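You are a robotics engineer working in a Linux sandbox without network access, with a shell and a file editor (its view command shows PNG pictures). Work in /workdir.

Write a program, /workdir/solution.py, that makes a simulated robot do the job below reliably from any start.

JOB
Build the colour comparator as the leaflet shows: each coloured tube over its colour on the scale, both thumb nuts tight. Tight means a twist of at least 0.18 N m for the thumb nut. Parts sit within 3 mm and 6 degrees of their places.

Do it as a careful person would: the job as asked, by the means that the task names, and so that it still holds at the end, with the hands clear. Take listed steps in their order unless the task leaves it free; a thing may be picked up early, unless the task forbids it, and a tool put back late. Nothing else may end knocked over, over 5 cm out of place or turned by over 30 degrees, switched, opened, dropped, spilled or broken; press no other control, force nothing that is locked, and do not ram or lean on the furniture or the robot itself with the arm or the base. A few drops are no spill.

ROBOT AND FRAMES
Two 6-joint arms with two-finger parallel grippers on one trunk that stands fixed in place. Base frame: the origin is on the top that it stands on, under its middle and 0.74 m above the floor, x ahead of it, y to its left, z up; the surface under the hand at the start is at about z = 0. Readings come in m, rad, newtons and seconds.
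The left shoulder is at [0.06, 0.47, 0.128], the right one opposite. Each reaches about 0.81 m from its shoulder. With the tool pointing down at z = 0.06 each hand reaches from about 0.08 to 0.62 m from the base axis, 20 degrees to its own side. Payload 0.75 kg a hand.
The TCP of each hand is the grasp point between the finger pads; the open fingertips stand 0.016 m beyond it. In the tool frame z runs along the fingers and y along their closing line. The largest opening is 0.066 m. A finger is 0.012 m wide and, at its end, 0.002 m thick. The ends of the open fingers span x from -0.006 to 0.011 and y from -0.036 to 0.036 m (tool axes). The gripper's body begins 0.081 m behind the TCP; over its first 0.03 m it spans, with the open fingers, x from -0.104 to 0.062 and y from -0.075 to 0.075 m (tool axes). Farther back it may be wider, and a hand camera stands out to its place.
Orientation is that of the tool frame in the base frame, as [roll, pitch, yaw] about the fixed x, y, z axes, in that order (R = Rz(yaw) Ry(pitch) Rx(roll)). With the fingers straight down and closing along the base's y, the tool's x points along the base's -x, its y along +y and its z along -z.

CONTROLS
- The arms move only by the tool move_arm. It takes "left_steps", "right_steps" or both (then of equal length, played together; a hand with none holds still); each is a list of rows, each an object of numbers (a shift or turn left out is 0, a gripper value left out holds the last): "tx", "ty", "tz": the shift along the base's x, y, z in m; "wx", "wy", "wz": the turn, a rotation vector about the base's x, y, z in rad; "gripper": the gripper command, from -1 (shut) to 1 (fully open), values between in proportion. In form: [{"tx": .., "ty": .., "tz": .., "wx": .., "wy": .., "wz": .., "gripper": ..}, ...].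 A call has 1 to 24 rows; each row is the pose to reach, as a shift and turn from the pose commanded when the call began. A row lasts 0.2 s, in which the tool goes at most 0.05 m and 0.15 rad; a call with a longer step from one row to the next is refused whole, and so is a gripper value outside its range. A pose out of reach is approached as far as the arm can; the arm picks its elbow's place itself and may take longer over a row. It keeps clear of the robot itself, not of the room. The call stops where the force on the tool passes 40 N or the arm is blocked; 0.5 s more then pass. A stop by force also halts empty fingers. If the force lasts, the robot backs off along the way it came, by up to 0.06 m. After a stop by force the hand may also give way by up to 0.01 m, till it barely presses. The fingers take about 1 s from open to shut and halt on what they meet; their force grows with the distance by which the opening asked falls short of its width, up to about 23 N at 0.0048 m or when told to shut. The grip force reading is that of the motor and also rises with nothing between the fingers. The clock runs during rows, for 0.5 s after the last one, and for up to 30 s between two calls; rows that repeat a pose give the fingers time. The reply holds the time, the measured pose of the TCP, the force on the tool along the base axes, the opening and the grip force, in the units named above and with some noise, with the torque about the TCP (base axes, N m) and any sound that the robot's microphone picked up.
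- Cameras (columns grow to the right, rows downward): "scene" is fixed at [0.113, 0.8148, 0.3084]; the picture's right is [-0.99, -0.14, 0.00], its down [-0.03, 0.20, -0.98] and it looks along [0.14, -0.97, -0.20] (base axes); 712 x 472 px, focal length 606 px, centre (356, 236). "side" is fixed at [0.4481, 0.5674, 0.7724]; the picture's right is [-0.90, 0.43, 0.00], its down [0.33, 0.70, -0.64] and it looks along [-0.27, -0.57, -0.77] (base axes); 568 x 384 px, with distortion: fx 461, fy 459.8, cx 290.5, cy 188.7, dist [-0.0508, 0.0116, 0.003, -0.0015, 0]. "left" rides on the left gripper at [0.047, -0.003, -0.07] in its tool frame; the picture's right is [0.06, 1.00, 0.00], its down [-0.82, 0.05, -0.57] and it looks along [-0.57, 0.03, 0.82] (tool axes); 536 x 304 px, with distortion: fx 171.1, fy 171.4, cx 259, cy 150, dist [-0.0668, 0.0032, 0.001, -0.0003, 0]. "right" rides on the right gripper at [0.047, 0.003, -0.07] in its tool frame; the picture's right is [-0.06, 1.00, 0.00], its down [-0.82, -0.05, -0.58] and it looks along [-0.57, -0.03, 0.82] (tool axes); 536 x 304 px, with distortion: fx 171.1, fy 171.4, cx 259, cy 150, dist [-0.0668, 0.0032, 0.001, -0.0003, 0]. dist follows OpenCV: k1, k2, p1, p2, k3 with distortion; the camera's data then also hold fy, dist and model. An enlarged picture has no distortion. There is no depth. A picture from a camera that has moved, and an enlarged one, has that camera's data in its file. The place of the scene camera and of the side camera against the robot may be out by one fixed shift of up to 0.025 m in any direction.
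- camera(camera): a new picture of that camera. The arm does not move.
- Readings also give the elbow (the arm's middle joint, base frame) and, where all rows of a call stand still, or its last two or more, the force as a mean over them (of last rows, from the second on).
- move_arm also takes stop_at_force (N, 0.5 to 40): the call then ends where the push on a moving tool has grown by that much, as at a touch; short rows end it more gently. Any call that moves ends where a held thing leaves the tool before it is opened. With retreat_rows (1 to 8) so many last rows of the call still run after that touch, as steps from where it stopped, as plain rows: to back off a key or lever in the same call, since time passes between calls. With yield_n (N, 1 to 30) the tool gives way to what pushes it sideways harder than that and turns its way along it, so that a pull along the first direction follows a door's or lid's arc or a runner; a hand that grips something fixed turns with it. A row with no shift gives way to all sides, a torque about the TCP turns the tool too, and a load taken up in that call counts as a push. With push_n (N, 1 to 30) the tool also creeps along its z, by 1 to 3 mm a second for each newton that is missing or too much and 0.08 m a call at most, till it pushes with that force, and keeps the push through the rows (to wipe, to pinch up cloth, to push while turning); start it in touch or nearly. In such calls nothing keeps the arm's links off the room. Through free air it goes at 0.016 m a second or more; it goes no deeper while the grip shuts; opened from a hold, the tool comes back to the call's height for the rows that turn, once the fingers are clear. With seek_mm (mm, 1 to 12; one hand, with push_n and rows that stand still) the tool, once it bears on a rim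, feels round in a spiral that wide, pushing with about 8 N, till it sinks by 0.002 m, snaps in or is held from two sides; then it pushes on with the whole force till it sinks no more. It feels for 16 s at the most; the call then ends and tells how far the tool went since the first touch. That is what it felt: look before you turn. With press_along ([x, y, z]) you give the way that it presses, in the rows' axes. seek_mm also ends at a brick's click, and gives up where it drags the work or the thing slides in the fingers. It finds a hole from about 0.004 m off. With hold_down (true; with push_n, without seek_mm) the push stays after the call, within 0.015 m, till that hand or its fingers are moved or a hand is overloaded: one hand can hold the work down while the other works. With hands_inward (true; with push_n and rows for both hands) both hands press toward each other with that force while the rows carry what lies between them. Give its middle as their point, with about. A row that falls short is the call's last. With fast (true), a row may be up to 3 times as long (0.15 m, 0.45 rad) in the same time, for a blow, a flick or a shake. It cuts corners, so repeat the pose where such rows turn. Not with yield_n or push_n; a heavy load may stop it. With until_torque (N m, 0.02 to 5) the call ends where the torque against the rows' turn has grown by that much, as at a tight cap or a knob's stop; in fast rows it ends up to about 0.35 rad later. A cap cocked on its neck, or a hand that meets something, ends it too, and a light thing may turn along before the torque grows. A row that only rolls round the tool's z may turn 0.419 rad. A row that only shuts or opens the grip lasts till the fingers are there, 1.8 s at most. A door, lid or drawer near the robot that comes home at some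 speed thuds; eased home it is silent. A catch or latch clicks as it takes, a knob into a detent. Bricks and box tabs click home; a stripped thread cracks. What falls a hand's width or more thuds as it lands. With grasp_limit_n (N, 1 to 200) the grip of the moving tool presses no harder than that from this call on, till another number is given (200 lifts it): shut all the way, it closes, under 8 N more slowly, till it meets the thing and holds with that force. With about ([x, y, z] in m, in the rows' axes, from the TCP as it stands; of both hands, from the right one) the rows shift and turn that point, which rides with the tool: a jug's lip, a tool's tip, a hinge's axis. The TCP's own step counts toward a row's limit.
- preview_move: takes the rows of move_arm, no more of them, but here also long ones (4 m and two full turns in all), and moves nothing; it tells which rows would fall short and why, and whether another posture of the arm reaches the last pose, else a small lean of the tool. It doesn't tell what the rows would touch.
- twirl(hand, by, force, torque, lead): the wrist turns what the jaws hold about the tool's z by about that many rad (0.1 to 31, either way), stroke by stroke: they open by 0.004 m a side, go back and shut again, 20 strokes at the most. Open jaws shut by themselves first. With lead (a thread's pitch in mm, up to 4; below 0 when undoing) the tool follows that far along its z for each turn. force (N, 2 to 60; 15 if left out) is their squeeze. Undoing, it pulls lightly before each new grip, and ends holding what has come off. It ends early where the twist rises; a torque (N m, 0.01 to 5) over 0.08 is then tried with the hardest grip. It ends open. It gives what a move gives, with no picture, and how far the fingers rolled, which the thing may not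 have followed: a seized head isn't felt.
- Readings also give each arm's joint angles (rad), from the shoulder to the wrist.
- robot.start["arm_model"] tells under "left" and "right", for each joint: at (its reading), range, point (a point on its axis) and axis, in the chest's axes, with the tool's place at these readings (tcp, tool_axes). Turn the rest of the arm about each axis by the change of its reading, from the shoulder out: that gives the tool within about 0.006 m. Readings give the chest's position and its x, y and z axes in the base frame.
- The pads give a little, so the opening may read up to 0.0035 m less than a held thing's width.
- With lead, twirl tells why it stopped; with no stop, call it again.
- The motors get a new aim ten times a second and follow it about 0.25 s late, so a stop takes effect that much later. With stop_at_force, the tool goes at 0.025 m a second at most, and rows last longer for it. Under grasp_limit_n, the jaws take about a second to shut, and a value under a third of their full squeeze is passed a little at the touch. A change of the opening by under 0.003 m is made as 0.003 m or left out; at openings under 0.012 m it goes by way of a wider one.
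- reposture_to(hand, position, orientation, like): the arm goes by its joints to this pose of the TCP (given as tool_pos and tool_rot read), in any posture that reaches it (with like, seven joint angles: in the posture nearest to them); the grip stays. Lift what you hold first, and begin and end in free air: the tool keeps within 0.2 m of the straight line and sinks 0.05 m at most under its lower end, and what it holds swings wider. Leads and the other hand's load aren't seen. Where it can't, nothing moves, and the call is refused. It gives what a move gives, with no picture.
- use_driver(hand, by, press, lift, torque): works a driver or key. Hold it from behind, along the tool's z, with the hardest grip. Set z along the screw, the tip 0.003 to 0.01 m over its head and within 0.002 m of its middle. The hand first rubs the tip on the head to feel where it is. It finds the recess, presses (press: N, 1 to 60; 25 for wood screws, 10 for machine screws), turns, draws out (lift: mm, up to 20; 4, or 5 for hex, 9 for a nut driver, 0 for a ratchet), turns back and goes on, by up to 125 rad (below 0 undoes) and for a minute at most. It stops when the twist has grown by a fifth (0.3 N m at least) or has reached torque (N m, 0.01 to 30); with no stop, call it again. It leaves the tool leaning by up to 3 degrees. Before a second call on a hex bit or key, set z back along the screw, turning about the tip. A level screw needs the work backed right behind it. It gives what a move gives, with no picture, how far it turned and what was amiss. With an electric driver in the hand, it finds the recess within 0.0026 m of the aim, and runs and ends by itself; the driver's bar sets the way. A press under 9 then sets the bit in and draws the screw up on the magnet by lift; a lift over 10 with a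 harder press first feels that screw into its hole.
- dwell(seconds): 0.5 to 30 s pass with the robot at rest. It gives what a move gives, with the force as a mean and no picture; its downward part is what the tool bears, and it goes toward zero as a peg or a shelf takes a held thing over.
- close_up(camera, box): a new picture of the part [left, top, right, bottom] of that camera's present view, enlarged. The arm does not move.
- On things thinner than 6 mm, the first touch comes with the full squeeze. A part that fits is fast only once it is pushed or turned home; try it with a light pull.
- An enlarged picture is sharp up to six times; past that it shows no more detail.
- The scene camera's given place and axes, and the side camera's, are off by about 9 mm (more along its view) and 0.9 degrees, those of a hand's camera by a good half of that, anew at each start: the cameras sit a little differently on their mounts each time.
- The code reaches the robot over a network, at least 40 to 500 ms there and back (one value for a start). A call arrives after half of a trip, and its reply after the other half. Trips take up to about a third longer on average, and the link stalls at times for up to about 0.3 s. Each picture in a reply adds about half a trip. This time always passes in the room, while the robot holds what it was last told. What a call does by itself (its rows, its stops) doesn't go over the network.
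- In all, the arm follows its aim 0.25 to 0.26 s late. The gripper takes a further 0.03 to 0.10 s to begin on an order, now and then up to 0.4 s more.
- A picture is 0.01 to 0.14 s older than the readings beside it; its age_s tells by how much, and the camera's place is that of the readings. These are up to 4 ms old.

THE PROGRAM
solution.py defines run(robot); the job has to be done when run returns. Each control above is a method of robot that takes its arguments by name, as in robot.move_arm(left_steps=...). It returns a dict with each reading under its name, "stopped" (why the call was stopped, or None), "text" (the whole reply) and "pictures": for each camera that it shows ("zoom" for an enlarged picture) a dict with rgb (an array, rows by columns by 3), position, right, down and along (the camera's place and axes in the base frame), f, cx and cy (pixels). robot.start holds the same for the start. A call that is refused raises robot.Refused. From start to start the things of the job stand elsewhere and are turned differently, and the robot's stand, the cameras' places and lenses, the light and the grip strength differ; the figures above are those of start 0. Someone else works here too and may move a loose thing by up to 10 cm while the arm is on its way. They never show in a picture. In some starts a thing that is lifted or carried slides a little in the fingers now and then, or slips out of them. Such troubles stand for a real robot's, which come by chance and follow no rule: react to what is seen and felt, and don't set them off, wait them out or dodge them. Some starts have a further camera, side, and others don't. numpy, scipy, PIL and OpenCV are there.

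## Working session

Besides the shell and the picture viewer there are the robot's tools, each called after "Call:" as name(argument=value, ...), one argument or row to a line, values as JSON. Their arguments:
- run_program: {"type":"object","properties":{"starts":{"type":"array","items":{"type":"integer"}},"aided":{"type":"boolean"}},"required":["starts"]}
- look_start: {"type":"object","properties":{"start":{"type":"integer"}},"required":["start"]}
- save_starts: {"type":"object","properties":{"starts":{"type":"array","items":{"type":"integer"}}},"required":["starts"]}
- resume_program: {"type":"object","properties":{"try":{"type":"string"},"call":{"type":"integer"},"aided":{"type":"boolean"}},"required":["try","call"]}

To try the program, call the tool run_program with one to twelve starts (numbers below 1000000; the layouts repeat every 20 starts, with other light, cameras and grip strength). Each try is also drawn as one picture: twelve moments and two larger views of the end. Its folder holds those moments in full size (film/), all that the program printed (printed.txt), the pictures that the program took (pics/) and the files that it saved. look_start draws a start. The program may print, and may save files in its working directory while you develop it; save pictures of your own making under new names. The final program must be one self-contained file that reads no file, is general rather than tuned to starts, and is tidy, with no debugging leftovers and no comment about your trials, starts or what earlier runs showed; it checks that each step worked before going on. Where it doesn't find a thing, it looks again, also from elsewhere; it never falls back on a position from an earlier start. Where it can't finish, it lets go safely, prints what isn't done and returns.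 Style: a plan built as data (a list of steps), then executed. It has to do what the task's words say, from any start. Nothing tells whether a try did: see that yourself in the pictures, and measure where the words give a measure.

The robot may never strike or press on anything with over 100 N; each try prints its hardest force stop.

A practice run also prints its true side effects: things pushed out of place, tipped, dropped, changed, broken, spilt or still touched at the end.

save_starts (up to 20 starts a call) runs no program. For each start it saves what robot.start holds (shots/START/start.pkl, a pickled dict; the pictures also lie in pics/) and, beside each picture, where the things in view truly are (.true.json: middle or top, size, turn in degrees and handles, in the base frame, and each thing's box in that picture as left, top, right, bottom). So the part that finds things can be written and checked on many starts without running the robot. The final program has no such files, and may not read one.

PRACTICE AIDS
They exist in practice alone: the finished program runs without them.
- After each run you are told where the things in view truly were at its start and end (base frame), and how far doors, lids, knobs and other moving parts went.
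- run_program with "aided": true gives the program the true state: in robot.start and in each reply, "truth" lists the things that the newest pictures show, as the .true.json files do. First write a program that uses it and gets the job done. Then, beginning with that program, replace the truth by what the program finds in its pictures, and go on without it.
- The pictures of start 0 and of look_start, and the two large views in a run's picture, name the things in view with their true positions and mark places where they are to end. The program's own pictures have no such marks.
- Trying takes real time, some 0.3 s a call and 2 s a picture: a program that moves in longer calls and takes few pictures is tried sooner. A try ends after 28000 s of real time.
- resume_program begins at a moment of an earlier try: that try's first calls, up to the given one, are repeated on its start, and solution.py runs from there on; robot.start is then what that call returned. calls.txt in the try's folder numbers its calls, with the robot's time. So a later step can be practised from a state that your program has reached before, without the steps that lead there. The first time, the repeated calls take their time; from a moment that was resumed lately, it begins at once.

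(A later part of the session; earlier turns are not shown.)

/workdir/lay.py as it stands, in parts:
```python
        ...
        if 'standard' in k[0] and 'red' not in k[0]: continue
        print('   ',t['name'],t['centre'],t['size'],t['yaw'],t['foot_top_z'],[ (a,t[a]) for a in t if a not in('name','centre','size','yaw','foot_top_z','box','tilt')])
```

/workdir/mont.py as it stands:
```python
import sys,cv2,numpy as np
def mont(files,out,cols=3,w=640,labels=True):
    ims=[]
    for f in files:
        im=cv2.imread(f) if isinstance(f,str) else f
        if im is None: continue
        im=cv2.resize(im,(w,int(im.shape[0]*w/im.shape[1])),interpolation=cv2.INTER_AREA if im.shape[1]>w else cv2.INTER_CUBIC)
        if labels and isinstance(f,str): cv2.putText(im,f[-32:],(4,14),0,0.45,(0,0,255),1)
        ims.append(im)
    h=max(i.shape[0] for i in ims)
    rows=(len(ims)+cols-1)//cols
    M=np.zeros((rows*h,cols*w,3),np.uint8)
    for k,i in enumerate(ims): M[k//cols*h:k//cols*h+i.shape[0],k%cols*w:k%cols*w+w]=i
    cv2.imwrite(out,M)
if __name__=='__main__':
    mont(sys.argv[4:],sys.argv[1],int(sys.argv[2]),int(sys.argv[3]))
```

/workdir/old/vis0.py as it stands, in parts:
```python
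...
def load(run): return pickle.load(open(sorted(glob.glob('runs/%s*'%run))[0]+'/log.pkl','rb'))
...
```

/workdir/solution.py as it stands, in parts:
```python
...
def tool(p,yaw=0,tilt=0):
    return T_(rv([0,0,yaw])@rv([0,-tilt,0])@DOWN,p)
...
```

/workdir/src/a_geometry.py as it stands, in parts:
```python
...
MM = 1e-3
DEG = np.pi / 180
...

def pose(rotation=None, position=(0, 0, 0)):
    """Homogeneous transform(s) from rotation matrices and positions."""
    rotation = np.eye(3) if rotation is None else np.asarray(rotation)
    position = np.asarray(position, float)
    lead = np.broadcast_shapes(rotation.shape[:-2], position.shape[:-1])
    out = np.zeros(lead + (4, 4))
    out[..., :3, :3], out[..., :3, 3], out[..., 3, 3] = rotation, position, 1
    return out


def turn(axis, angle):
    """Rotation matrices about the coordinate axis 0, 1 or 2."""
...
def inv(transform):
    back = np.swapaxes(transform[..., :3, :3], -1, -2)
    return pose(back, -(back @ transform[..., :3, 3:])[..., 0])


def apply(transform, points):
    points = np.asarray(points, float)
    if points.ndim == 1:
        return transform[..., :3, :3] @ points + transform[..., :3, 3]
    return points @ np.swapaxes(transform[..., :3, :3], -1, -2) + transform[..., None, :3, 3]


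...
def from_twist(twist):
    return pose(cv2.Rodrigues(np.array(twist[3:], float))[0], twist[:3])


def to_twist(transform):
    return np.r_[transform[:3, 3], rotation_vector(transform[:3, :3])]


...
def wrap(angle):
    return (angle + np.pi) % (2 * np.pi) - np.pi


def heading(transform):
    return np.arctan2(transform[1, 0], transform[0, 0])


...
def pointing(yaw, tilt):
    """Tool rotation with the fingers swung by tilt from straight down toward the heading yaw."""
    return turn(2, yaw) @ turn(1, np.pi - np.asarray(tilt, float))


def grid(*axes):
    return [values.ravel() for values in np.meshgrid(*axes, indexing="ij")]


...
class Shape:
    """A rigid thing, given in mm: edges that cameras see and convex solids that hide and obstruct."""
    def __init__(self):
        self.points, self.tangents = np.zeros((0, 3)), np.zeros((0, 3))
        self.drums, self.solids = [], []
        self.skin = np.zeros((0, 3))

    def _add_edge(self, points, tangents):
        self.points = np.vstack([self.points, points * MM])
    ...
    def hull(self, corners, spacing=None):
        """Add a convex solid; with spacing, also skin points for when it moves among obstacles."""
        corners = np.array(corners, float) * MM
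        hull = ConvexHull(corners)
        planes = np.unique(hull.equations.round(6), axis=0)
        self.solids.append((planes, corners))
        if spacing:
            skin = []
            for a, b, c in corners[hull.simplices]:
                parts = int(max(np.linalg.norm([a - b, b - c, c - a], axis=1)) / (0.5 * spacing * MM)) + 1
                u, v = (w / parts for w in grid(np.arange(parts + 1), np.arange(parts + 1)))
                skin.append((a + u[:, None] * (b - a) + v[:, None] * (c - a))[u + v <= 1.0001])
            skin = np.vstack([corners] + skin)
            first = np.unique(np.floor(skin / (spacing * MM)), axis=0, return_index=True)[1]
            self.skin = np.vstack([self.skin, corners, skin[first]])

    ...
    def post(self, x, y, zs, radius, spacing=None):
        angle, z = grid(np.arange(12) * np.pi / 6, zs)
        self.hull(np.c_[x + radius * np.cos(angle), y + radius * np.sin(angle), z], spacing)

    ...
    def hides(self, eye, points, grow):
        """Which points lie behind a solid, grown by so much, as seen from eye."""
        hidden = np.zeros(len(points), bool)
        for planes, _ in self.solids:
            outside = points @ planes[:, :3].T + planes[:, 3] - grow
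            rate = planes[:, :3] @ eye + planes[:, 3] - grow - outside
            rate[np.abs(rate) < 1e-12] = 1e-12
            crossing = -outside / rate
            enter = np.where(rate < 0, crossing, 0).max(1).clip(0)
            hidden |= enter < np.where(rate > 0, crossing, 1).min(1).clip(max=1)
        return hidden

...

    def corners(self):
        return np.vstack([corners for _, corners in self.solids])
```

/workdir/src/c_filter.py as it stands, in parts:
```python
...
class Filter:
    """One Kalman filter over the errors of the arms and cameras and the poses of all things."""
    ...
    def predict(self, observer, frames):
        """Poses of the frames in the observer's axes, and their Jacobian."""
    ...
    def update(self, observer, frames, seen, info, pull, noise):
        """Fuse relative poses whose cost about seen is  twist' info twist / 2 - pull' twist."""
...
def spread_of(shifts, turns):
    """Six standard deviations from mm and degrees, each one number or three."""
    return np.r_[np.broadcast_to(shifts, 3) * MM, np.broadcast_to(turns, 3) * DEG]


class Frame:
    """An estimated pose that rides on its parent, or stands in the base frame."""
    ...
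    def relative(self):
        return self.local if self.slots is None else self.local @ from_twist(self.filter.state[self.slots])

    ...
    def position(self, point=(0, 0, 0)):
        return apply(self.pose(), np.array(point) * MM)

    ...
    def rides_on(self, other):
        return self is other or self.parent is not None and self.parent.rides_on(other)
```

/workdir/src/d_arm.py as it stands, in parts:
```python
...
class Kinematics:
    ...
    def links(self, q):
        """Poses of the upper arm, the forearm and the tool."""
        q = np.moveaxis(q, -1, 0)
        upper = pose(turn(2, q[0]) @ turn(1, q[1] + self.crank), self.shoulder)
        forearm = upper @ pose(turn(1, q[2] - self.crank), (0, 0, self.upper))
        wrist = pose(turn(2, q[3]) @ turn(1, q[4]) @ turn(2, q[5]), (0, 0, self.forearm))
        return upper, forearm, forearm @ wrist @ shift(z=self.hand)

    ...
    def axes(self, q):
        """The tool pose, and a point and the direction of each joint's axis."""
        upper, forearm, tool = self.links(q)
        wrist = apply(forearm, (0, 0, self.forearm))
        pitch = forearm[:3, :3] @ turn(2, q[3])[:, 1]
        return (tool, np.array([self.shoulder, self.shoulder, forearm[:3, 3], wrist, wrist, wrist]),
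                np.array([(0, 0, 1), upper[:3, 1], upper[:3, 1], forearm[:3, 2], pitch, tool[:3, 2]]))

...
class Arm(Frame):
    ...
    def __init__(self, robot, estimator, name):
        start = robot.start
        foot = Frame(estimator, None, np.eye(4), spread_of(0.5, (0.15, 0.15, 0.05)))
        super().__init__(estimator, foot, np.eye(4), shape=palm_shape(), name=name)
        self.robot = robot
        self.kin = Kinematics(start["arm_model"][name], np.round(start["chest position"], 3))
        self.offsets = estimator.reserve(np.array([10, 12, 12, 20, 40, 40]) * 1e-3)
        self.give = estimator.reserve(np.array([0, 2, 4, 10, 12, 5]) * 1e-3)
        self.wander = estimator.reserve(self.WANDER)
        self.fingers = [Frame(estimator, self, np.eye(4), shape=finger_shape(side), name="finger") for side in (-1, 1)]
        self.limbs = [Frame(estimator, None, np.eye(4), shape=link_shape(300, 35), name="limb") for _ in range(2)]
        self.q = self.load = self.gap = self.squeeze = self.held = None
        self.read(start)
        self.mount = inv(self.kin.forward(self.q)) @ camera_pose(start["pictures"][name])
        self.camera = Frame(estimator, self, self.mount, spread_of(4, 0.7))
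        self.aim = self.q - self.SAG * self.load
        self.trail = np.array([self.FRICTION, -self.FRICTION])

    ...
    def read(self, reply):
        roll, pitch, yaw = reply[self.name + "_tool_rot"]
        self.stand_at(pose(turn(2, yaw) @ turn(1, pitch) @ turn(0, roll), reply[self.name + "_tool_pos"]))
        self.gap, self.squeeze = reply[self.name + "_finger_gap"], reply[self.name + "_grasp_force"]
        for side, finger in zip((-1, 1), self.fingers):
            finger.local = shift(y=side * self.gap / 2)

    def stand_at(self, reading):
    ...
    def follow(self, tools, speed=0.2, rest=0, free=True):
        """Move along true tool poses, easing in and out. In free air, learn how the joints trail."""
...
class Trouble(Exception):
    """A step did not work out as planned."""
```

```bash
cd /workdir && cat > src/e_vision.py <<'EOF'


# ---------------------------------------------------------------- pictures

def camera_pose(picture):
    u, _, v = np.linalg.svd(np.c_[picture["right"], picture["down"], picture["along"]])
    return pose(u @ v, picture["position"])


class View:
    """One picture with its lens; points are given in the camera's axes."""

    def __init__(self, picture):
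        self.image = picture["rgb"].astype(np.float32)
        self.size = np.array(self.image.shape[1::-1])
        self.focal = np.array([picture["f"], picture.get("fy", picture["f"])])
        self.centre = np.array([picture["cx"], picture["cy"]]) - 0.5
        self.dist = np.array(picture["dist"]) if "dist" in picture else np.zeros(5)

    def project(self, points):
        x, y = np.moveaxis(points[..., :2] / np.maximum(points[..., 2:], 1e-3), -1, 0)
        k1, k2, p1, p2, k3 = self.dist
        square = np.minimum(x * x + y * y, 9)
        gain = 1 + square * (k1 + square * (k2 + square * k3))
        bent = [x * gain + 2 * p1 * x * y + p2 * (square + 2 * x * x), y * gain + p1 * (square + 2 * y * y) + 2 * p2 * x * y]
        return np.stack(bent, -1) * self.focal + self.centre

    def shows(self, points, border=3):
        pixels = self.project(points)
        return ((points[..., 2] > 0.02) & (np.linalg.norm(points[..., :2], axis=-1) < 2.4 * points[..., 2])
                & (pixels > border).all(-1) & (pixels < self.size - 1 - border).all(-1))

    def sample(self, pixels):
        return cv2.remap(self.image, pixels.astype(np.float32), None, cv2.INTER_LINEAR, borderMode=cv2.BORDER_REPLICATE)

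    def zoom_box(self, point, radius):
        """The box that shows a ball about a point as large as stays sharp."""
        rim = self.project(point + radius * np.array([(1, 0, 0), (-1, 0, 0), (0, 1, 0), (0, -1, 0)]))
        half = self.size / 2 * np.clip((np.ptp(rim, axis=0) / self.size).max(), 1 / 6, 0.7)
        middle = np.clip(rim.mean(0) + 0.5, half, self.size - half)
        return np.r_[middle - half, middle + half].tolist()

    def nearest_edges(self, pixels, normals, reach):
        """Offset along each normal to the likeliest edge within reach, and its strength (0 for none)."""
        span = np.ceil(reach.max()) + 1.5
        steps = np.arange(-span, span + 0.1, 0.5)
        line = pixels[:, None] + steps[:, None] * normals[:, None]
        sideways = 1.5 * (normals[:, ::-1] * (1, -1))[:, None]
        profile = (self.sample(line - sideways) + self.sample(line) + self.sample(line + sideways)) / 3
        slope = np.linalg.norm(profile[:, 3:] - profile[:, :-3], axis=2)
        level = (profile[:, 4:-1] + profile[:, 1:-4]).mean(2) / 2
        before, peak, after = slope[:, :-2], slope[:, 1:-1], slope[:, 2:]
        offset = steps[2:-3] + 0.25 + 0.25 * (before - after) / np.minimum(before - 2 * peak + after, -1e-6)
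        found = (peak > before) & (peak >= after) & (peak > 7) & (np.abs(offset) < reach[:, None])
        contrast = np.where(found, peak / (level + 30), 0)
        offset = np.where(found, offset, 0)
        merit = np.sqrt(np.minimum(contrast, 0.5)) * np.exp(-np.square(offset / reach[:, None]))
        best = np.arange(len(pixels)), merit.argmax(1)
        return offset[best], np.minimum(contrast[best] / 0.15, 1)

    def edge_rows(self, place, points, tangents):
        """For edge points of a thing at place: pixels, normals, pixels per twist, and tolerance in pixels."""
        inside = self.shows(apply(place, points))
        points, tangents = points[inside], tangents[inside]
        local = apply(place, points)
        pixels = self.project(local)
        rates = np.stack([self.project(local + 1e-5 * axis) - pixels for axis in place[:3, :3].T], -1) / 1e-5
        normals = (rates @ tangents[..., None])[:, ::-1, 0] * (1, -1)
        normals /= np.linalg.norm(normals, axis=1, keepdims=True) + 1e-9
        gain = (normals[:, None] @ rates)[:, 0]
        tolerance = np.maximum(0.7, 0.25 * MM * np.linalg.norm(gain, axis=1))
        return pixels, normals, np.c_[gain, np.cross(points, gain)], tolerance


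def unhidden_edges(frame, places):
    """Edge points of a frame that nothing hides; places holds every frame's pose in the camera's axes."""
    eye = inv(places[frame])[:3, 3]
    points, tangents = frame.shape.edges(eye)
    seen = np.flatnonzero(~frame.shape.hides(eye, points, -0.3 * MM))
    rays = apply(places[frame], points)
    rays /= np.linalg.norm(rays, axis=1, keepdims=True)
    for other, place in places.items():
        centre, radius = apply(place, other.shape.ball()[0]), other.shape.ball()[1] + 2 * MM
        near = seen[centre @ centre - np.square(np.maximum(rays[seen] @ centre, 0)) < radius ** 2]
        if other is not frame and len(near):
            back = inv(place)
            grow = 0.7 * MM if other.slots is not None else 1.5 * MM
            seen = np.setdiff1d(seen, near[other.shape.hides(back[:3, 3], apply(back @ places[frame], points[near]), grow)])
    return points[seen], tangents[seen]


class EdgeFit:
    """Fits the edges of some frames to views taken from one place, starting from the filter's belief."""

    def __init__(self, views, frames, places, spread):
        self.views, self.frames, self.places, self.spread = views, frames, places, spread
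        self.blocks = [slice(6 * k, 6 * k + 6) for k in range(len(frames))]

    def poses(self, twists):
        return [self.places[frame] @ from_twist(twists[block]) for frame, block in zip(self.frames, self.blocks)]

    def edges(self, twists):
        places = dict(self.places)
        for frame, place in zip(self.frames, self.poses(twists)):
            correction = place @ inv(self.places[frame])
            places.update({other: correction @ before for other, before in self.places.items()
                           if other is frame or other.rides_on(frame) and other not in self.frames})
        return [unhidden_edges(frame, places) for frame in self.frames]

    def match(self, place, edges, spread):
        """Rows, offsets, strengths and reaches of one frame's edge points, all in units of their tolerance."""
        found = [np.zeros((0, 9))]
        for view in self.views:
            pixels, normals, rows, tolerance = view.edge_rows(place, *edges)
            reach = np.maximum(2.5 * np.sqrt((rows @ spread * rows).sum(1)), 2.5 * tolerance)
            if len(rows) and (view is self.views[0] or np.median(reach) < 14):
                reach = np.minimum(reach, 16)
                offset, strength = view.nearest_edges(pixels, normals, reach)
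                found.append(np.c_[rows / tolerance[:, None], offset / tolerance, strength, reach / tolerance])
        found = np.vstack(found)
        return found[:, :6], *found[:, 6:].T

    def settle(self, twists, edges, shares):
        """Match and solve by turns, while the search narrows to these shares of the prior spread."""
        size = len(twists)
        for share in shares:
            matches = [self.match(place, found, share ** 2 * self.spread[block, block])
                       for place, found, block in zip(self.poses(twists), edges, self.blocks)]
            step = np.zeros(size)
            for _ in range(4):
                info, pull = np.zeros((size, size)), np.zeros(size)
                for (rows, offset, strength, reach), block in zip(matches, self.blocks):
                    weight = strength / (1 + np.square((offset - rows @ step[block]) / (0.3 * reach)))
                    info[block, block], pull[block] = rows.T * weight @ rows, rows.T @ (weight * offset)
                step = self.spread @ np.linalg.solve(np.eye(size) + info @ self.spread, pull + info @ twists) - twists
            twists = twists + step
        agreement = [self.agreement(rows, (np.abs(offset - rows @ step[block]) < 1) & (strength > 0), block)
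                     for (rows, offset, strength, _), block in zip(matches, self.blocks)]
        return twists, info, pull - info @ step, np.array(agreement)

    def agreement(self, rows, fits, block):
        """Share of the edge points that fit, overall and in the worst direction, and the number in view."""
        if len(rows) < 8:
            return 0, 0, len(rows)
        floor = np.diag(spread_of(0.3, 0.3) ** -2.0) + np.linalg.inv(self.spread[block, block])
        worst = np.linalg.eigvals(np.linalg.solve(rows.T @ rows + floor, rows[fits].T @ rows[fits] + floor)).real.min()
        return fits.mean(), worst, len(rows)

    def solve(self, tries, random):
        """The best of several starts: poses, their information and pull, and the agreement of each frame."""
        best, merit = None, -1
        root = np.linalg.cholesky(self.spread)
        for attempt in range(tries):
            twists = root @ random.normal(size=len(root)) * (0.9 if attempt else 0)
            edges = [(points[::2], tangents[::2]) for points, tangents in self.edges(twists)]
            twists, _, _, agreement = self.settle(twists, edges, (1, 1, 0.6, 0.4, 0.25, 0.15, 0.08, 0))
            judged = agreement[agreement[:, 2] >= 8]
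            if judged[:, :2].sum() > merit:
                best, merit = twists, judged[:, :2].sum()
            if (judged[:, :2] > (0.75, 0.55)).all():
                break
        twists, info, pull, agreement = self.settle(best, self.edges(best), (0.1, 0.03, 0, 0))
        return self.poses(twists), info, pull, agreement
EOF
python3 - <<'EOF'
p='/workdir/src/a_geometry.py'
s=open(p).read()
s=s.replace("""        self.skin = np.zeros((0, 3))

""","""        self.skin, self.corners = np.zeros((0, 3)), np.zeros((0, 3))

""",1)
s=s.replace("""        planes = np.unique(hull.equations.round(6), axis=0)
        self.solids.append((planes, corners))
""","""        self.solids.append(np.unique(hull.equations.round(6), axis=0))
        self.corners = np.vstack([self.corners, corners])
        self.low, self.high = self.corners.min(0), self.corners.max(0)
        self.centre, self.radius = (self.low + self.high) / 2, np.linalg.norm(self.high - self.low) / 2
""")
s=s.replace("for planes, _ in self.solids","for planes in self.solids")
s=s.replace("""
    def corners(self):
        return np.vstack([corners for _, corners in self.solids])
""","")
s=s.replace("""        self.skin, self.corners = np.zeros((0, 3)), np.zeros((0, 3))
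""","""        self.skin, self.corners = np.zeros((0, 3)), np.zeros((0, 3))
        self.low = self.high = self.centre = self.radius = None
""")
open(p,'w').write(s)
p='/workdir/src/e_vision.py'
s=open(p).read()
s=s.replace("apply(place, other.shape.ball()[0]), other.shape.ball()[1] + 2 * MM","apply(place, other.shape.centre), other.shape.radius + 2 * MM")
open(p,'w').write(s)
EOF
cat > src/f_scene.py <<'EOF'


# ---------------------------------------------------------------- the scene: looking and moving

def wrist_coordinates(kin, tool):
    """Distance, bearing and height of the wrist, and the tool's yaw from that bearing, its tilt and its roll."""
    x, y, z = tool[:3, 3] - kin.hand * tool[:3, 2] - kin.shoulder
    upright = tool[:3, :3] @ turn(1, np.pi)
    return np.array([np.hypot(x, y), np.arctan2(y, x), z, wrap(heading(upright) - np.arctan2(y, x)),
                     np.arcsin(upright[2, 0]), np.arctan2(upright[2, 1], upright[2, 2])])


def tools_at(kin, coordinates):
    out, bearing, height, yaw, tilt, roll = np.moveaxis(coordinates, -1, 0)
    rotation = turn(2, bearing + yaw) @ turn(1, -tilt) @ turn(0, roll) @ turn(1, np.pi)
    wrist = np.stack([out * np.cos(bearing), out * np.sin(bearing), height], -1) + kin.shoulder
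    return pose(rotation, wrist + kin.hand * rotation[..., 2])


def straight(start, end, spacing=8 * MM):
    """Poses along the straight way from start (left out) to end."""
    twist = to_twist(inv(start) @ end)
    count = int(max(np.linalg.norm(twist[:3]), 0.15 * np.linalg.norm(twist[3:])) / spacing) + 1
    return np.array([start @ from_twist(twist * (k + 1) / count) for k in range(count)])


class Scene:
    """What is known of the bench, and the looks and moves that use and improve it."""

    PICTURE_NOISE = spread_of(0.12, 0.08)
    TRANSIT_MARGIN = 14 * MM

    def __init__(self, robot):
        self.robot, self.filter, self.random = robot, Filter(), np.random.default_rng(0)
        self.arms = self.left, self.right = [Arm(robot, self.filter, name) for name in ("left", "right")]
        self.lenses = {arm: View(robot.start["pictures"][arm.name]) for arm in self.arms}
        self.things = []
        self.fixtures = [Frame(self.filter, None, np.eye(4), shape=stand_shape([arm.kin.shoulder for arm in self.arms]))]

    def add(self, name, shape, parent, local, sigmas):
        self.things.append(Frame(self.filter, parent, local, sigmas, shape, name))
        return self.things[-1]

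    def other(self, arm):
        return self.right if arm is self.left else self.left

    def surroundings(self, arm):
        """Everything with a shape that does not move with this arm."""
        other = self.other(arm)
        return ([thing for thing in self.things if not thing.rides_on(arm)] + self.fixtures
                + [other, *other.fingers, *other.limbs])

    # -- looking

    def places_from(self, arm, tool=None):
        """Poses of all shapes in the axes of this arm's camera, now or with its tool at another pose."""
        camera = arm.camera.pose()
        riders = arm.fingers + [thing for thing in self.things if thing.rides_on(arm)]
        places = {frame: inv(camera) @ frame.pose() for frame in riders}
        back = inv(camera if tool is None else tool @ arm.camera.relative())
        return {**places, **{frame: back @ frame.pose() for frame in self.surroundings(arm)}}

    def photograph(self, arm, spots=()):
        """A picture from a hand, and an enlarged one of each spot (centre, radius) that is in view."""
        picture = self.robot.camera(camera=arm.name)["pictures"][arm.name]
        arm.stand_at(camera_pose(picture) @ inv(arm.mount))
        views = [View(picture)]
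        for centre, radius in spots:
            centre = apply(inv(arm.camera.pose()), centre)
            if views[0].shows(centre, -10):
                box = views[0].zoom_box(centre, radius)
                views.append(View(self.robot.close_up(camera=arm.name, box=box)["pictures"]["zoom"]))
        return views

    def register(self, arm, views, frames, tries=4):
        """Fit frames to the views and fuse those that agree with them. Returns those."""
        while frames:
            _, jacobian = self.filter.predict(arm.camera, frames)
            noise = np.tile(self.PICTURE_NOISE, len(frames))
            spread = jacobian @ self.filter.cov @ jacobian.T + np.diag(np.square(noise))
            fit = EdgeFit(views, frames, self.places_from(arm), spread)
            seen, info, pull, agreement = fit.solve(tries, self.random)
            merit = np.minimum(agreement[:, 0] / 0.5, agreement[:, 1] / 0.25)
            if merit.min() >= 1:
                self.filter.update(arm.camera, frames, seen, info, pull, noise)
                break
            frames = [frame for frame, value in zip(frames, merit) if value > merit.min()]
        return frames

    def look(self, arm, frames, spots=(), tries=4):
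        return self.register(arm, self.photograph(arm, spots), list(frames), tries)

    def viewpoints(self, arm, target, distances):
        """Reachable tool poses from which the camera sees the target past the fingertips."""
        yaw, tilt, distance, slant = grid(np.arange(-180, 180, 24) * DEG, np.arange(-20, 61, 20) * DEG,
                                          distances, np.array([8, 24]) * DEG)
        rotation = pointing(yaw, tilt)
        sight = np.c_[-np.sin(slant), 0 * slant, np.cos(slant)] * distance[:, None] + arm.camera.relative()[:3, 3]
        tools = pose(rotation, target - (rotation @ sight[..., None])[..., 0])
        return tools[arm.solve(tools)[1] > 0.12]

    def view_merit(self, arm, tool, frames):
        """How well a picture from this tool pose would fix the poses of the frames."""
        places, merit = self.places_from(arm, tool), 0
        scale = np.diag(spread_of(1, 0.5))
        for frame in frames:
            _, _, rows, tolerance = self.lenses[arm].edge_rows(places[frame], *unhidden_edges(frame, places))
            rows = rows / tolerance[:, None] @ scale
            merit -= np.log(np.trace(np.linalg.inv(np.eye(6) + rows.T @ rows)))
        return merit

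    def go_to_view(self, arm, target, frames, distances=(0.17, 0.23, 0.3), unlike=()):
        """Move to a good place to see the frames from, looking another way than the cameras in unlike did."""
        tools = self.viewpoints(arm, target, distances)
        tools = tools[self.random.permutation(len(tools))[:160]]
        tools = tools[self.clearance(arm, tools) > 20 * MM][:45]
        merit = np.array([self.view_merit(arm, tool, frames) for tool in tools])
        merit -= 0.12 * np.abs(arm.solve(tools)[0] - arm.q).max(-1, initial=0)
        for camera in unlike:
            merit -= 3 * np.exp(-np.square(np.linalg.norm((tools @ arm.mount)[:, :3, 3] - camera[:3, 3], axis=1) / 0.12))
        self.go_to_any(arm, tools[np.argsort(-merit)], rest=2)

    # -- moving

    def clearance(self, arm, tools, gap=None, carrying=None, ignore=()):
        """Spare distance of the arm from everything else with its tool at each pose; at most 0.04 m."""
        gap = arm.gap if gap is None else gap
        carrying = carrying or ([(arm.held, arm.held.relative())] if arm.held else [])
        parts = [(arm.shape.skin, 6 * MM)] + [(finger.shape.skin + (0, side * gap / 2, 0), 0)
                                              for side, finger in zip((-1, 1), arm.fingers)]
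        parts += [(apply(local, thing.shape.skin), 0) for thing, local in carrying]
        upper, forearm, _ = arm.kin.links(arm.solve(tools)[0])
        bone = np.c_[np.zeros((11, 2)), np.linspace(0, 0.3, 11)]
        points = np.concatenate([apply(tools, np.vstack([skin for skin, _ in parts])),
                                 apply(forearm, bone), apply(upper, bone[8:])], 1)
        padding = np.concatenate([np.full(len(skin), pad) for skin, pad in parts] + [np.full(14, 50 * MM)])
        spare = np.minimum((points[..., 2] - padding).min(1), 0.04)
        low, high = points.min(1) - 0.09, points.max(1) + 0.09
        for frame in self.surroundings(arm):
            if frame in ignore or any(frame is thing for thing, _ in carrying):
                continue
            place = frame.pose()
            corners = apply(place, frame.shape.corners)
            near = np.flatnonzero((low < corners.max(0)).all(1) & (high > corners.min(0)).all(1))
            if len(near):
                local = apply(inv(place), points[near].reshape(-1, 3))
                pads, rows = np.tile(padding, len(near)), np.repeat(near, len(padding))
                beyond = np.maximum(frame.shape.low - local, local - frame.shape.high)
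                close = np.maximum(np.maximum(beyond[:, 0], beyond[:, 1]), beyond[:, 2]) - pads < spare[rows]
                if close.any():
                    np.minimum.at(spare, rows[close], frame.shape.distance(local[close]) - pads[close])
        return spare

    def route(self, arm, goal, start=None):
        """Tool poses along a free way to the goal, or None."""
        kin = arm.kin
        start = arm.pose() if start is None else start
        first, last = wrist_coordinates(kin, start), wrist_coordinates(kin, goal)
        ends = self.clearance(arm, np.array([start, goal]))

        def raised(point, height, pull):
            out = min(point[0] - pull, np.sqrt(max((kin.upper + kin.forearm - 0.012) ** 2 - height ** 2, 0)))
            return np.r_[max(out, min(point[0], 0.2)), point[1], height, point[3:]]

        top = max(first[2], last[2])
        options = [[]] + [[raised(first, top + rise, pull), raised(last, top + rise, pull)]
                          for pull in (0, 0.08, 0.18) for rise in (0, 0.025, 0.06, 0.1, 0.16)]
        for _ in range(25):
            rise, pull = self.random.uniform((0, 0), (0.2, 0.2))
            middle = (first + last) / 2 * (1, 1, 1, 1, self.random.uniform(), 1)
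            middle += self.random.normal(size=6) * (0.05, 0.3, 0, 0.5, 0, 0)
            options.append([raised(first, first[2] + rise / 2, pull / 2), raised(middle, top + rise, pull),
                            raised(last, last[2] + rise / 2, pull / 2)])
        for vias in options:
            corners = np.array([first, *vias, last])
            way = np.r_[0, np.cumsum(np.linalg.norm(np.diff(corners, axis=0) * (1, 0.5, 1, 0.15, 0.25, 0.25), axis=1) + 1e-6)]
            marks = np.linspace(0, way[-1], int(way[-1] / 0.015) + 2)[1:]
            tools = tools_at(kin, np.transpose([np.interp(marks, way, column) for column in corners.T]))
            joints, room = arm.solve(np.vstack([[start], tools]))
            if room.min() < min(0.02, room[0] - 0.01) or np.abs(np.diff(joints, axis=0)).max() > 0.4:
                continue
            needed = np.min([ends[0] - 2 * MM + 0.1 * marks, ends[1] - 2 * MM + 0.1 * (way[-1] - marks)], 0)
            needed = np.minimum(needed, self.TRANSIT_MARGIN)
            if all((self.clearance(arm, tools[k::3]) >= needed[k::3]).all() for k in range(min(3, len(tools)))):
                return tools
        return None

    def go_to_any(self, arm, goals, rest=0):
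        for goal in goals[:6]:
            tools = self.route(arm, goal)
            if tools is not None:
                return arm.follow(tools, rest=rest)
        raise Trouble(f"the {arm.name} arm found no free way")

    def go_to(self, arm, goal, rest=0):
        self.go_to_any(arm, [goal], rest)

    def park(self, arm):
        """Draw an arm back to its own side, high above the bench."""
        side = np.sign(arm.kin.shoulder[1])
        goals = tools_at(arm.kin, np.array([(out, -side * bearing, 0.32, 0, 0, 0)
                                            for out, bearing in ((0.24, 0.25), (0.2, 0.6), (0.2, 0))]))
        if np.linalg.norm(goals[0, :3, 3] - arm.position()) > 0.03:
            self.go_to_any(arm, goals[self.clearance(arm, goals) > 20 * MM])
EOF
cat >> src/b_things.py <<'EOF'


def stand_shape(shoulders):
    """The feet of both arms and the pole between them, in the base frame."""
    shape = Shape()
    for x, y, z in np.array(shoulders) / MM:
        shape.post(x, y, (0, z + 35), 65)
        shape.post(x, y, (0, 25), 100)
    shape.post(0, 0, (0, 60), 60)
    shape.box((-200, 25), (-30, 30), (0, 800))
    return shape
EOF
python3 mont.py v/a.png 3 640 shots/1/pics/000_side.png shots/3/pics/000_scene.png shots/13/pics/000_scene.png shots/18/pics/000_side.png shots/12/pics/000_side.png shots/6/pics/000_side.png
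```

```text
(no output)
```

View /workdir/v/a.png

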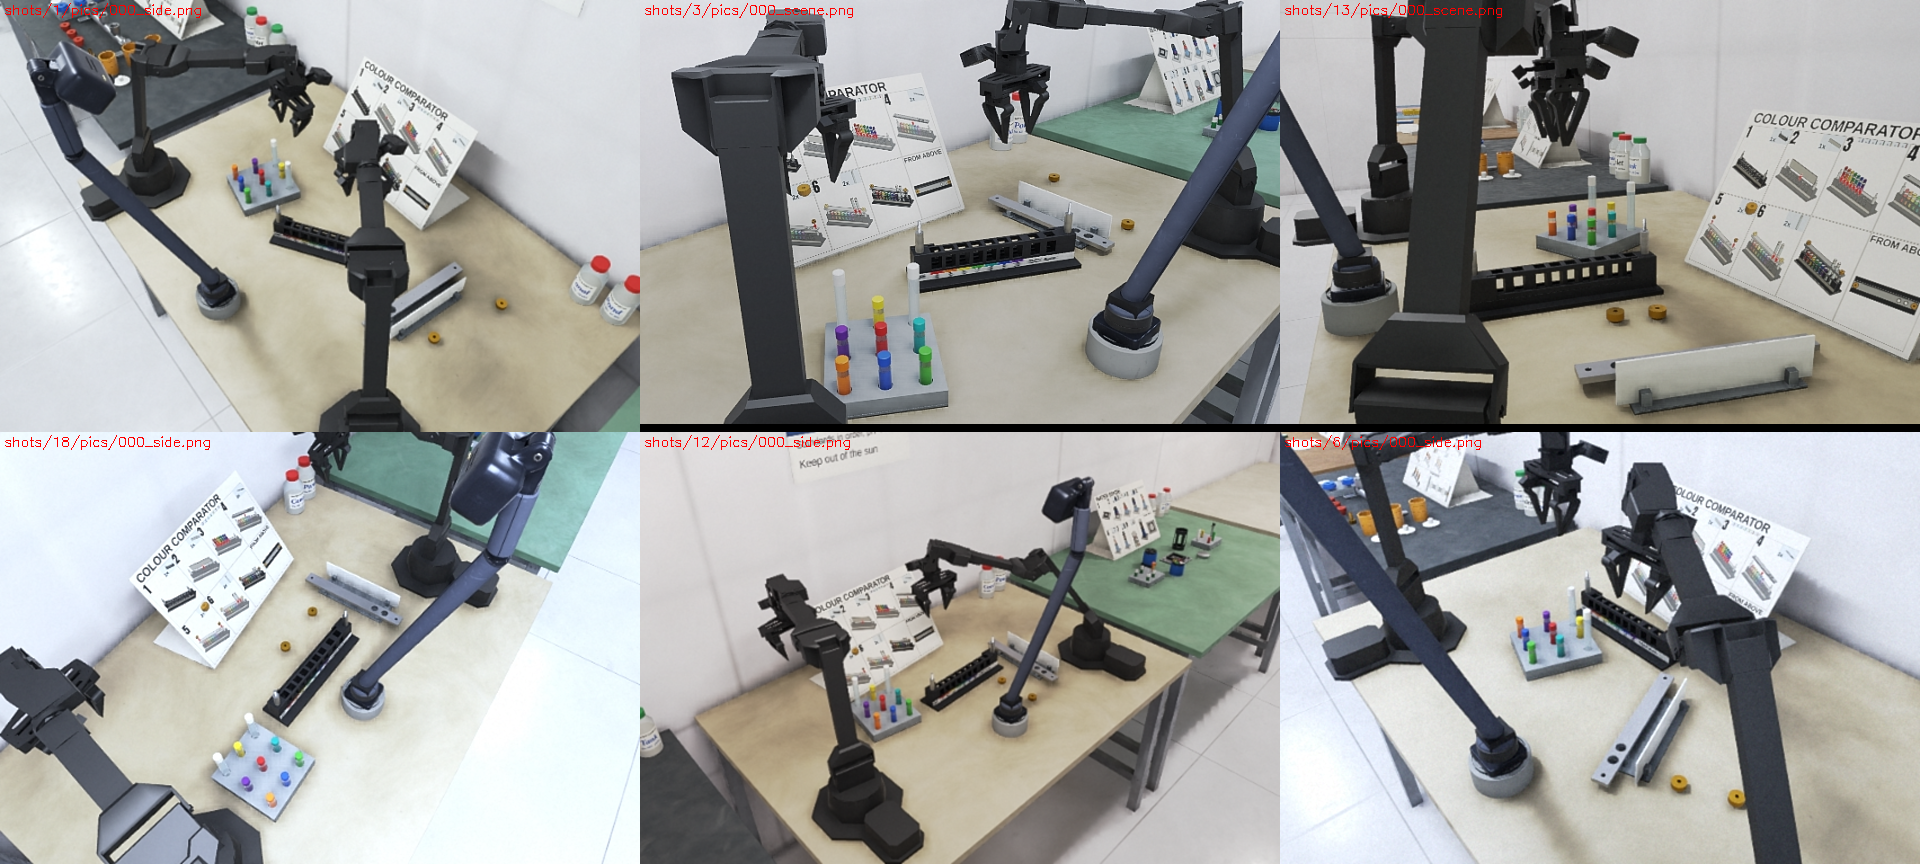

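```bash
cd /workdir && mkdir -p dev && cat > build.py <<'EOF'
"""build.py [dev files...]: concatenates src/*.py (and dev files) into solution.py and sol.py"""
import sys,glob
parts=sorted(glob.glob('src/*.py'))
base=''.join(open(p).read() for p in parts)
open('sol.py','w').write(base+'\n\n'+open('dev/hooks.py').read())
extra=''.join('\n\n'+open('dev/%s.py'%n).read() for n in (['hooks']+sys.argv[1:] if sys.argv[1:] else []))
open('solution.py','w').write(base+extra)
EOF
cat > dev/hooks.py <<'EOF'
# ======== dev hooks
import pickle, time, os, traceback
np.set_printoptions(precision=2,suppress=True,linewidth=200)
DEV=dict(n=0,dir='.',draw=True,log=[],calls=0,verbose=True)
def note(*a):
    s=' '.join(str(x) for x in a); open(DEV['dir']+'/notes.txt','a').write('[%d] %s\n'%(DEV['calls'],s))
def mmdeg(T): return to_twist(T)/spread_of(1,1)
class Recorder:
    def __init__(s,robot): s.r=robot; s.start=robot.start; s.Refused=robot.Refused; s.truth={}; s.keep(robot.start); DEV['log'].append(('start',{},robot.start))
    def keep(s,r):
        if r.get('truth') is not None: s.last_truth=r['truth']
    def __getattr__(s,name):
        f=getattr(s.r,name)
        def call(**k):
            r=f(**k); DEV['calls']+=1; s.keep(r)
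            r2=dict(r); r2['pictures']={c:{**p,'rgb':cv2.imencode('.png',p['rgb'])[1]} for c,p in r.get('pictures',{}).items()}
            DEV['log'].append((name,k,r2)); return r
        return call
    def save(s): pickle.dump(DEV['log'],open('log.pkl','wb'))
def overlay(view,items,k=2,gamma=0.75):
    im=cv2.resize((255*(view.image[:,:,::-1]/255)**gamma).astype(np.uint8),None,fx=k,fy=k,interpolation=cv2.INTER_CUBIC)
    for place,edges in items:
        px,n,rows,tol=view.edge_rows(place,*edges)
        if not len(px): continue
        off,st=view.nearest_edges(px,n,2.5*tol)
        for u,o,w,t in zip(px,off,st,tol):
            cv2.circle(im,tuple(((u+.5)*k*16-8).astype(int)),18,(0,255,0) if w>0 and abs(o)<t else (0,0,255),-1,cv2.LINE_AA,4)
    return im
def wire(view,im,place,shape,k=2,col=(255,0,255)):
    X=apply(place,shape.skin if len(shape.skin) else shape.corners); ok=view.shows(X)
    for u in view.project(X[ok]): cv2.circle(im,tuple(((u+.5)*k).astype(int)),2,col,-1)
_solve=EdgeFit.solve
def solve_dbg(self,tries,random):
    t=time.process_time(); out=_solve(self,tries,random); seen,info,pull,ag=out
    tw=np.concatenate([to_twist(inv(self.places[f])@T) for f,T in zip(self.frames,seen)]); DEV['n']+=1
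    note('fit %d'%DEV['n'],'%.1fs'%(time.process_time()-t),' | '.join('%s %.2f/%.2f/%d d%s'%(f.name,*a,np.round(tw[b]/spread_of(1,1),1)) for f,a,b in zip(self.frames,ag,self.blocks)))
    if DEV['draw']:
        E=self.edges(tw); ims=[overlay(v,list(zip(seen,E))) for v in self.views]
        if len(ims)%2 and len(ims)>1: ims.append(ims[0]*0)
        M=ims[0] if len(ims)==1 else np.vstack([np.hstack(ims[i:i+2]) for i in range(0,len(ims),2)])
        cv2.imwrite(DEV['dir']+'/fit%03d.jpg'%DEV['n'],M,[cv2.IMWRITE_JPEG_QUALITY,88])
    return out
EdgeFit.solve=solve_dbg
def true_frame(t): return pose(turn(2,t['yaw']*DEG),(t['centre'][0],t['centre'][1],t['foot_top_z'][0]))
def truths(T,name): return [t for t in T if t['name']==name]
class FakeRobot:
    class Refused(Exception): pass
    def __init__(s,n): s.start=pickle.load(open('shots/%d/start.pkl'%n,'rb'))
def layout_truth(n):
    import glob,json; T={}
    for f in glob.glob('shots/%d/pics/*.true.json'%n):
        for t in json.load(open(f))['things']: T[(t['name'],tuple(t['centre']))]=t
    return list(T.values())
EOF
python3 build.py && cat > t1.py <<'EOF'
from sol import *
from mont import mont
DEV['dir']='v'; open('v/notes.txt','w')
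ims=[]
for n in range(20):
    r=FakeRobot(n); S=Scene(r)
    for arm in S.arms:
        v=View(r.start['pictures'][arm.name]); ok=S.register(arm,[v],arm.fingers,tries=12)
        print(n,arm.name,len(ok),mmdeg(inv(arm.mount)@arm.camera.relative()), np.sqrt(np.diag(S.filter.cov[arm.camera.slots,arm.camera.slots]))/spread_of(1,1) if n==0 else '')
    if n in(3,7,12,9):
        cam='side' if n in (12,9) else 'scene'
        p=r.start['pictures'][cam]; v=View(p); im=overlay(v,[]); C=inv(camera_pose(p))
        for f in S.fixtures+S.left.limbs+S.right.limbs+[S.left,S.right]+S.left.fingers: wire(v,im,C@f.pose(),f.shape)
        for t in truths(layout_truth(n),'leaflet'):
            s=Shape(); s.box((-210,210),(-96,96),(0,265),30); wire(v,im,C@true_frame(t),s,col=(0,128,255))
        ims.append(im)
mont(ims,'v/a.png',2,900)
EOF
time python3 t1.py; cut -c1-150 v/notes.txt | head -20
```

```text
0 left 2 [ 4.58  2.87 -7.72  0.18  0.47 -0.44] [0.58 0.51 0.37 0.3  0.31 0.14]
0 right 2 [-6.41 -0.97 -0.57  0.53 -0.47  0.54] [0.55 0.45 0.35 0.28 0.31 0.14]
1 left 2 [-3.3   0.37  3.13 -0.14  0.11 -0.27] 
1 right 2 [-0.2  -4.16 -6.95 -0.06 -0.35  0.15] 
2 left 2 [ 2.53 -2.16 11.32  0.15  0.54  0.49] 
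2 right 2 [-1.07  1.77 -5.28 -0.14  0.26  0.13] 
3 left 2 [-2.99 -4.37  2.33 -0.12  0.51  0.18] 
3 right 2 [-0.4  -4.48 -3.6   0.28 -0.24 -0.01] 
4 left 2 [-4.11 -1.73  1.2  -0.79  0.33  0.57] 
4 right 2 [ 0.69  2.16  4.7   0.28 -0.1   0.23] 
5 left 2 [ 2.22  1.59  5.22  0.06  0.17 -0.38] 
5 right 2 [ 2.87 -0.7   0.72  0.16  0.1   0.26] 
6 left 2 [ 3.14 -2.88 -3.95  0.27  0.37  0.02] 
6 right 2 [ 0.86  3.73 -0.46 -0.18  0.01 -0.27] 
7 left 2 [-3.71 -0.27  1.42  0.11  0.23 -0.76] 
7 right 2 [ -1.01  -2.51 -11.35  -0.27  -0.2    0.04] 
8 left 2 [ 1.94 -4.58  0.43 -0.14  0.59  0.54] 
8 right 2 [-2.09  4.76 -4.49  0.19  0.34  0.29] 
9 left 2 [ 4.92  1.5  11.77 -0.35  0.34  0.46] 
9 right 2 [-7.3   0.91 -3.06  0.18 -0.39 -0.29] 
10 left 2 [-1.78  3.26 -4.28 -0.18  0.41  0.32] 
10 right 2 [-2.89 -4.47  0.42  0.38 -0.14  0.26] 
11 left 2 [ 1.8  -5.48 -1.39 -0.25  0.6  -0.32] 
11 right 2 [ 2.72  4.43 -2.87 -0.35 -0.11  0.05] 
12 left 2 [ 5.29  1.22 -1.74  0.07  0.42  0.17] 
12 right 2 [ 6.04 -0.52  1.82 -0.13 -0.53  0.27] 
13 left 2 [-6.19 -1.21 -1.76  0.16  0.76  0.03] 
13 right 2 [ -0.01   0.04 -12.89   0.34  -0.07   0.37] 
14 left 2 [-1.29 -0.15 10.4   0.13  0.02 -0.12] 
14 right 2 [ 0.01 -3.93 -4.37 -0.13 -0.65  0.04] 
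15 left 2 [-3.72 10.91  4.24 -0.22  0.3  -0.19] 
15 right 2 [ 5.02 -1.84  9.65  0.42  1.   -0.48] 
16 left 2 [-3.38  1.41  5.38  0.14 -0.12 -0.03] 
16 right 2 [2.13 4.49 6.11 0.09 0.02 0.41] 
17 left 2 [  1.43   1.17 -12.72  -0.29   0.23  -0.02] 
17 right 2 [ 1.23  4.16 -3.82  0.14 -0.16 -0.37] 
18 left 2 [-5.65 -2.54  1.39  0.04  0.1   0.13] 
18 right 2 [-9.84 -4.43  3.   -0.04  0.06 -0.27] 
19 left 2 [ 4.05  2.82  8.14  0.16  0.46 -0.44] 
19 right 2 [ 0.95  5.63 -3.28  0.7  -0.23 -0.26] 
[0] fit 1 0.0s finger 1.00/1.00/33 d[-2.2 -5.1  7.7  0.1 -0.2  0.6] | finger 1.00/1.00/33 d[-3.  -5.2  7.9  0.1 -0.2  0.6]
[0] fit 2 0.0s finger 1.00/1.00/33 d[-2.5  7.  -0.5 -0.  -0.5 -0.7] | finger 1.00/1.00/33 d[-1.7  7.  -0.6 -0.  -0.5 -0.7]
[0] fit 3 0.0s finger 1.00/1.00/33 d[ 2.6  3.  -2.2 -0.   0.1  0.3] | finger 1.00/1.00/33 d[ 2.3  3.  -2.3 -0.1  0.1  0.3]
[0] fit 4 0.0s finger 1.00/1.00/33 d[-7.6  0.3  3.5 -0.2  0.  -0.3] | finger 1.00/1.00/33 d[-7.2  0.3  3.2 -0.2  0.  -0.3]
[0] fit 5 0.0s finger 1.00/1.00/33 d[  4.3  -3.5 -11.1   0.7  -0.2  -0.1] | finger 1.00/1.00/33 d[  4.4  -3.5 -10.2   0.7  -0.2  -0.1]
[0] fit 6 0.0s finger 1.00/1.00/33 d[-1.4  0.6  5.3  0.3  0.2  0. ] | finger 1.00/1.00/33 d[-1.5  0.6  5.6  0.3  0.2  0. ]
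[0] fit 7 0.0s finger 1.00/1.00/33 d[-1.9  2.4 -4.6  0.5  0.1  0.1] | finger 1.00/1.00/33 d[-2.1  2.4 -4.   0.5  0.1  0.1]
[0] fit 8 0.0s finger 1.00/1.00/33 d[-6.2  0.4  0.2 -0.2 -0.3 -0.1] | finger 1.00/1.00/33 d[-6.   0.4  0.  -0.2 -0.3 -0.1]
[0] fit 9 0.0s finger 1.00/1.00/33 d[ 0.3  3.6 -1.6  0.7  0.8 -0.3] | finger 1.00/1.00/33 d[ 0.6  3.6 -0.9  0.6  0.8 -0.3]
[0] fit 10 0.0s finger 1.00/1.00/33 d[ 4.  -0.3 -2.9  0.1 -0.3 -0.2] | finger 1.00/1.00/33 d[ 4.3 -0.3 -2.8  0.1 -0.3 -0.2]
[0] fit 11 0.0s finger 0.94/0.84/33 d[ 4.3 -2.7 -3.4 -0.1 -0.1  0.4] | finger 1.00/1.00/33 d[ 3.8 -2.7 -3.5 -0.1 -0.1  0.4]
[0] fit 12 0.0s finger 0.97/0.92/33 d[-0.3 -3.  -1.3  0.2 -0.1 -0.2] | finger 0.97/0.94/33 d[-0.1 -3.  -1.   0.2 -0.1 -0.2]
[0] fit 13 0.1s finger 0.70/0.68/33 d[-5.1 -3.4  1.2  0.3 -0.3  0.2] | finger 1.00/1.00/33 d[-5.3 -3.4  1.5  0.3 -0.3  0.2]
[0] fit 14 0.0s finger 1.00/1.00/33 d[ 3.2 -0.7  2.8 -0.1  0.2  0.2] | finger 0.97/0.96/33 d[ 2.9 -0.7  2.6 -0.2  0.2  0.2]
[0] fit 15 0.0s finger 1.00/1.00/33 d[ 1.1  3.3 -1.3 -0.3 -0.1  0.8] | finger 1.00/1.00/33 d[ 0.2  3.4 -1.6 -0.3 -0.1  0.8]
[0] fit 16 0.0s finger 1.00/1.00/33 d[-8.4  0.8  8.2 -0.2  0.3 -0.2] | finger 1.00/1.00/33 d[-8.2  0.8  8.  -0.2  0.3 -0.1]
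[0] fit 17 0.0s finger 1.00/1.00/33 d[-3.6 -2.6 -3.3  0.8  0.1 -0.1] | finger 1.00/1.00/33 d[-3.4 -2.6 -2.4  0.8  0.1 -0.1]
[0] fit 18 0.0s finger 1.00/1.00/33 d[ 0.9  1.6  6.   0.5 -0.2 -0. ] | finger 1.00/1.00/33 d[ 1.   1.6  6.5  0.5 -0.2 -0. ]
[0] fit 19 0.0s finger 1.00/1.00/33 d[ 7.9 -5.9 -8.9  0.6  0.3 -0.2] | finger 1.00/1.00/33 d[ 8.1 -5.8 -8.2  0.6  0.3 -0.2]
[0] fit 20 0.0s finger 0.94/0.86/33 d[-1.7  7.8  3.1 -0.5 -0.2  0. ] | finger 1.00/1.00/33 d[-1.7  7.8  2.5 -0.5 -0.2  0. ]
real	0m2.648s
user	0m2.638s
sys	0m0.160s
```

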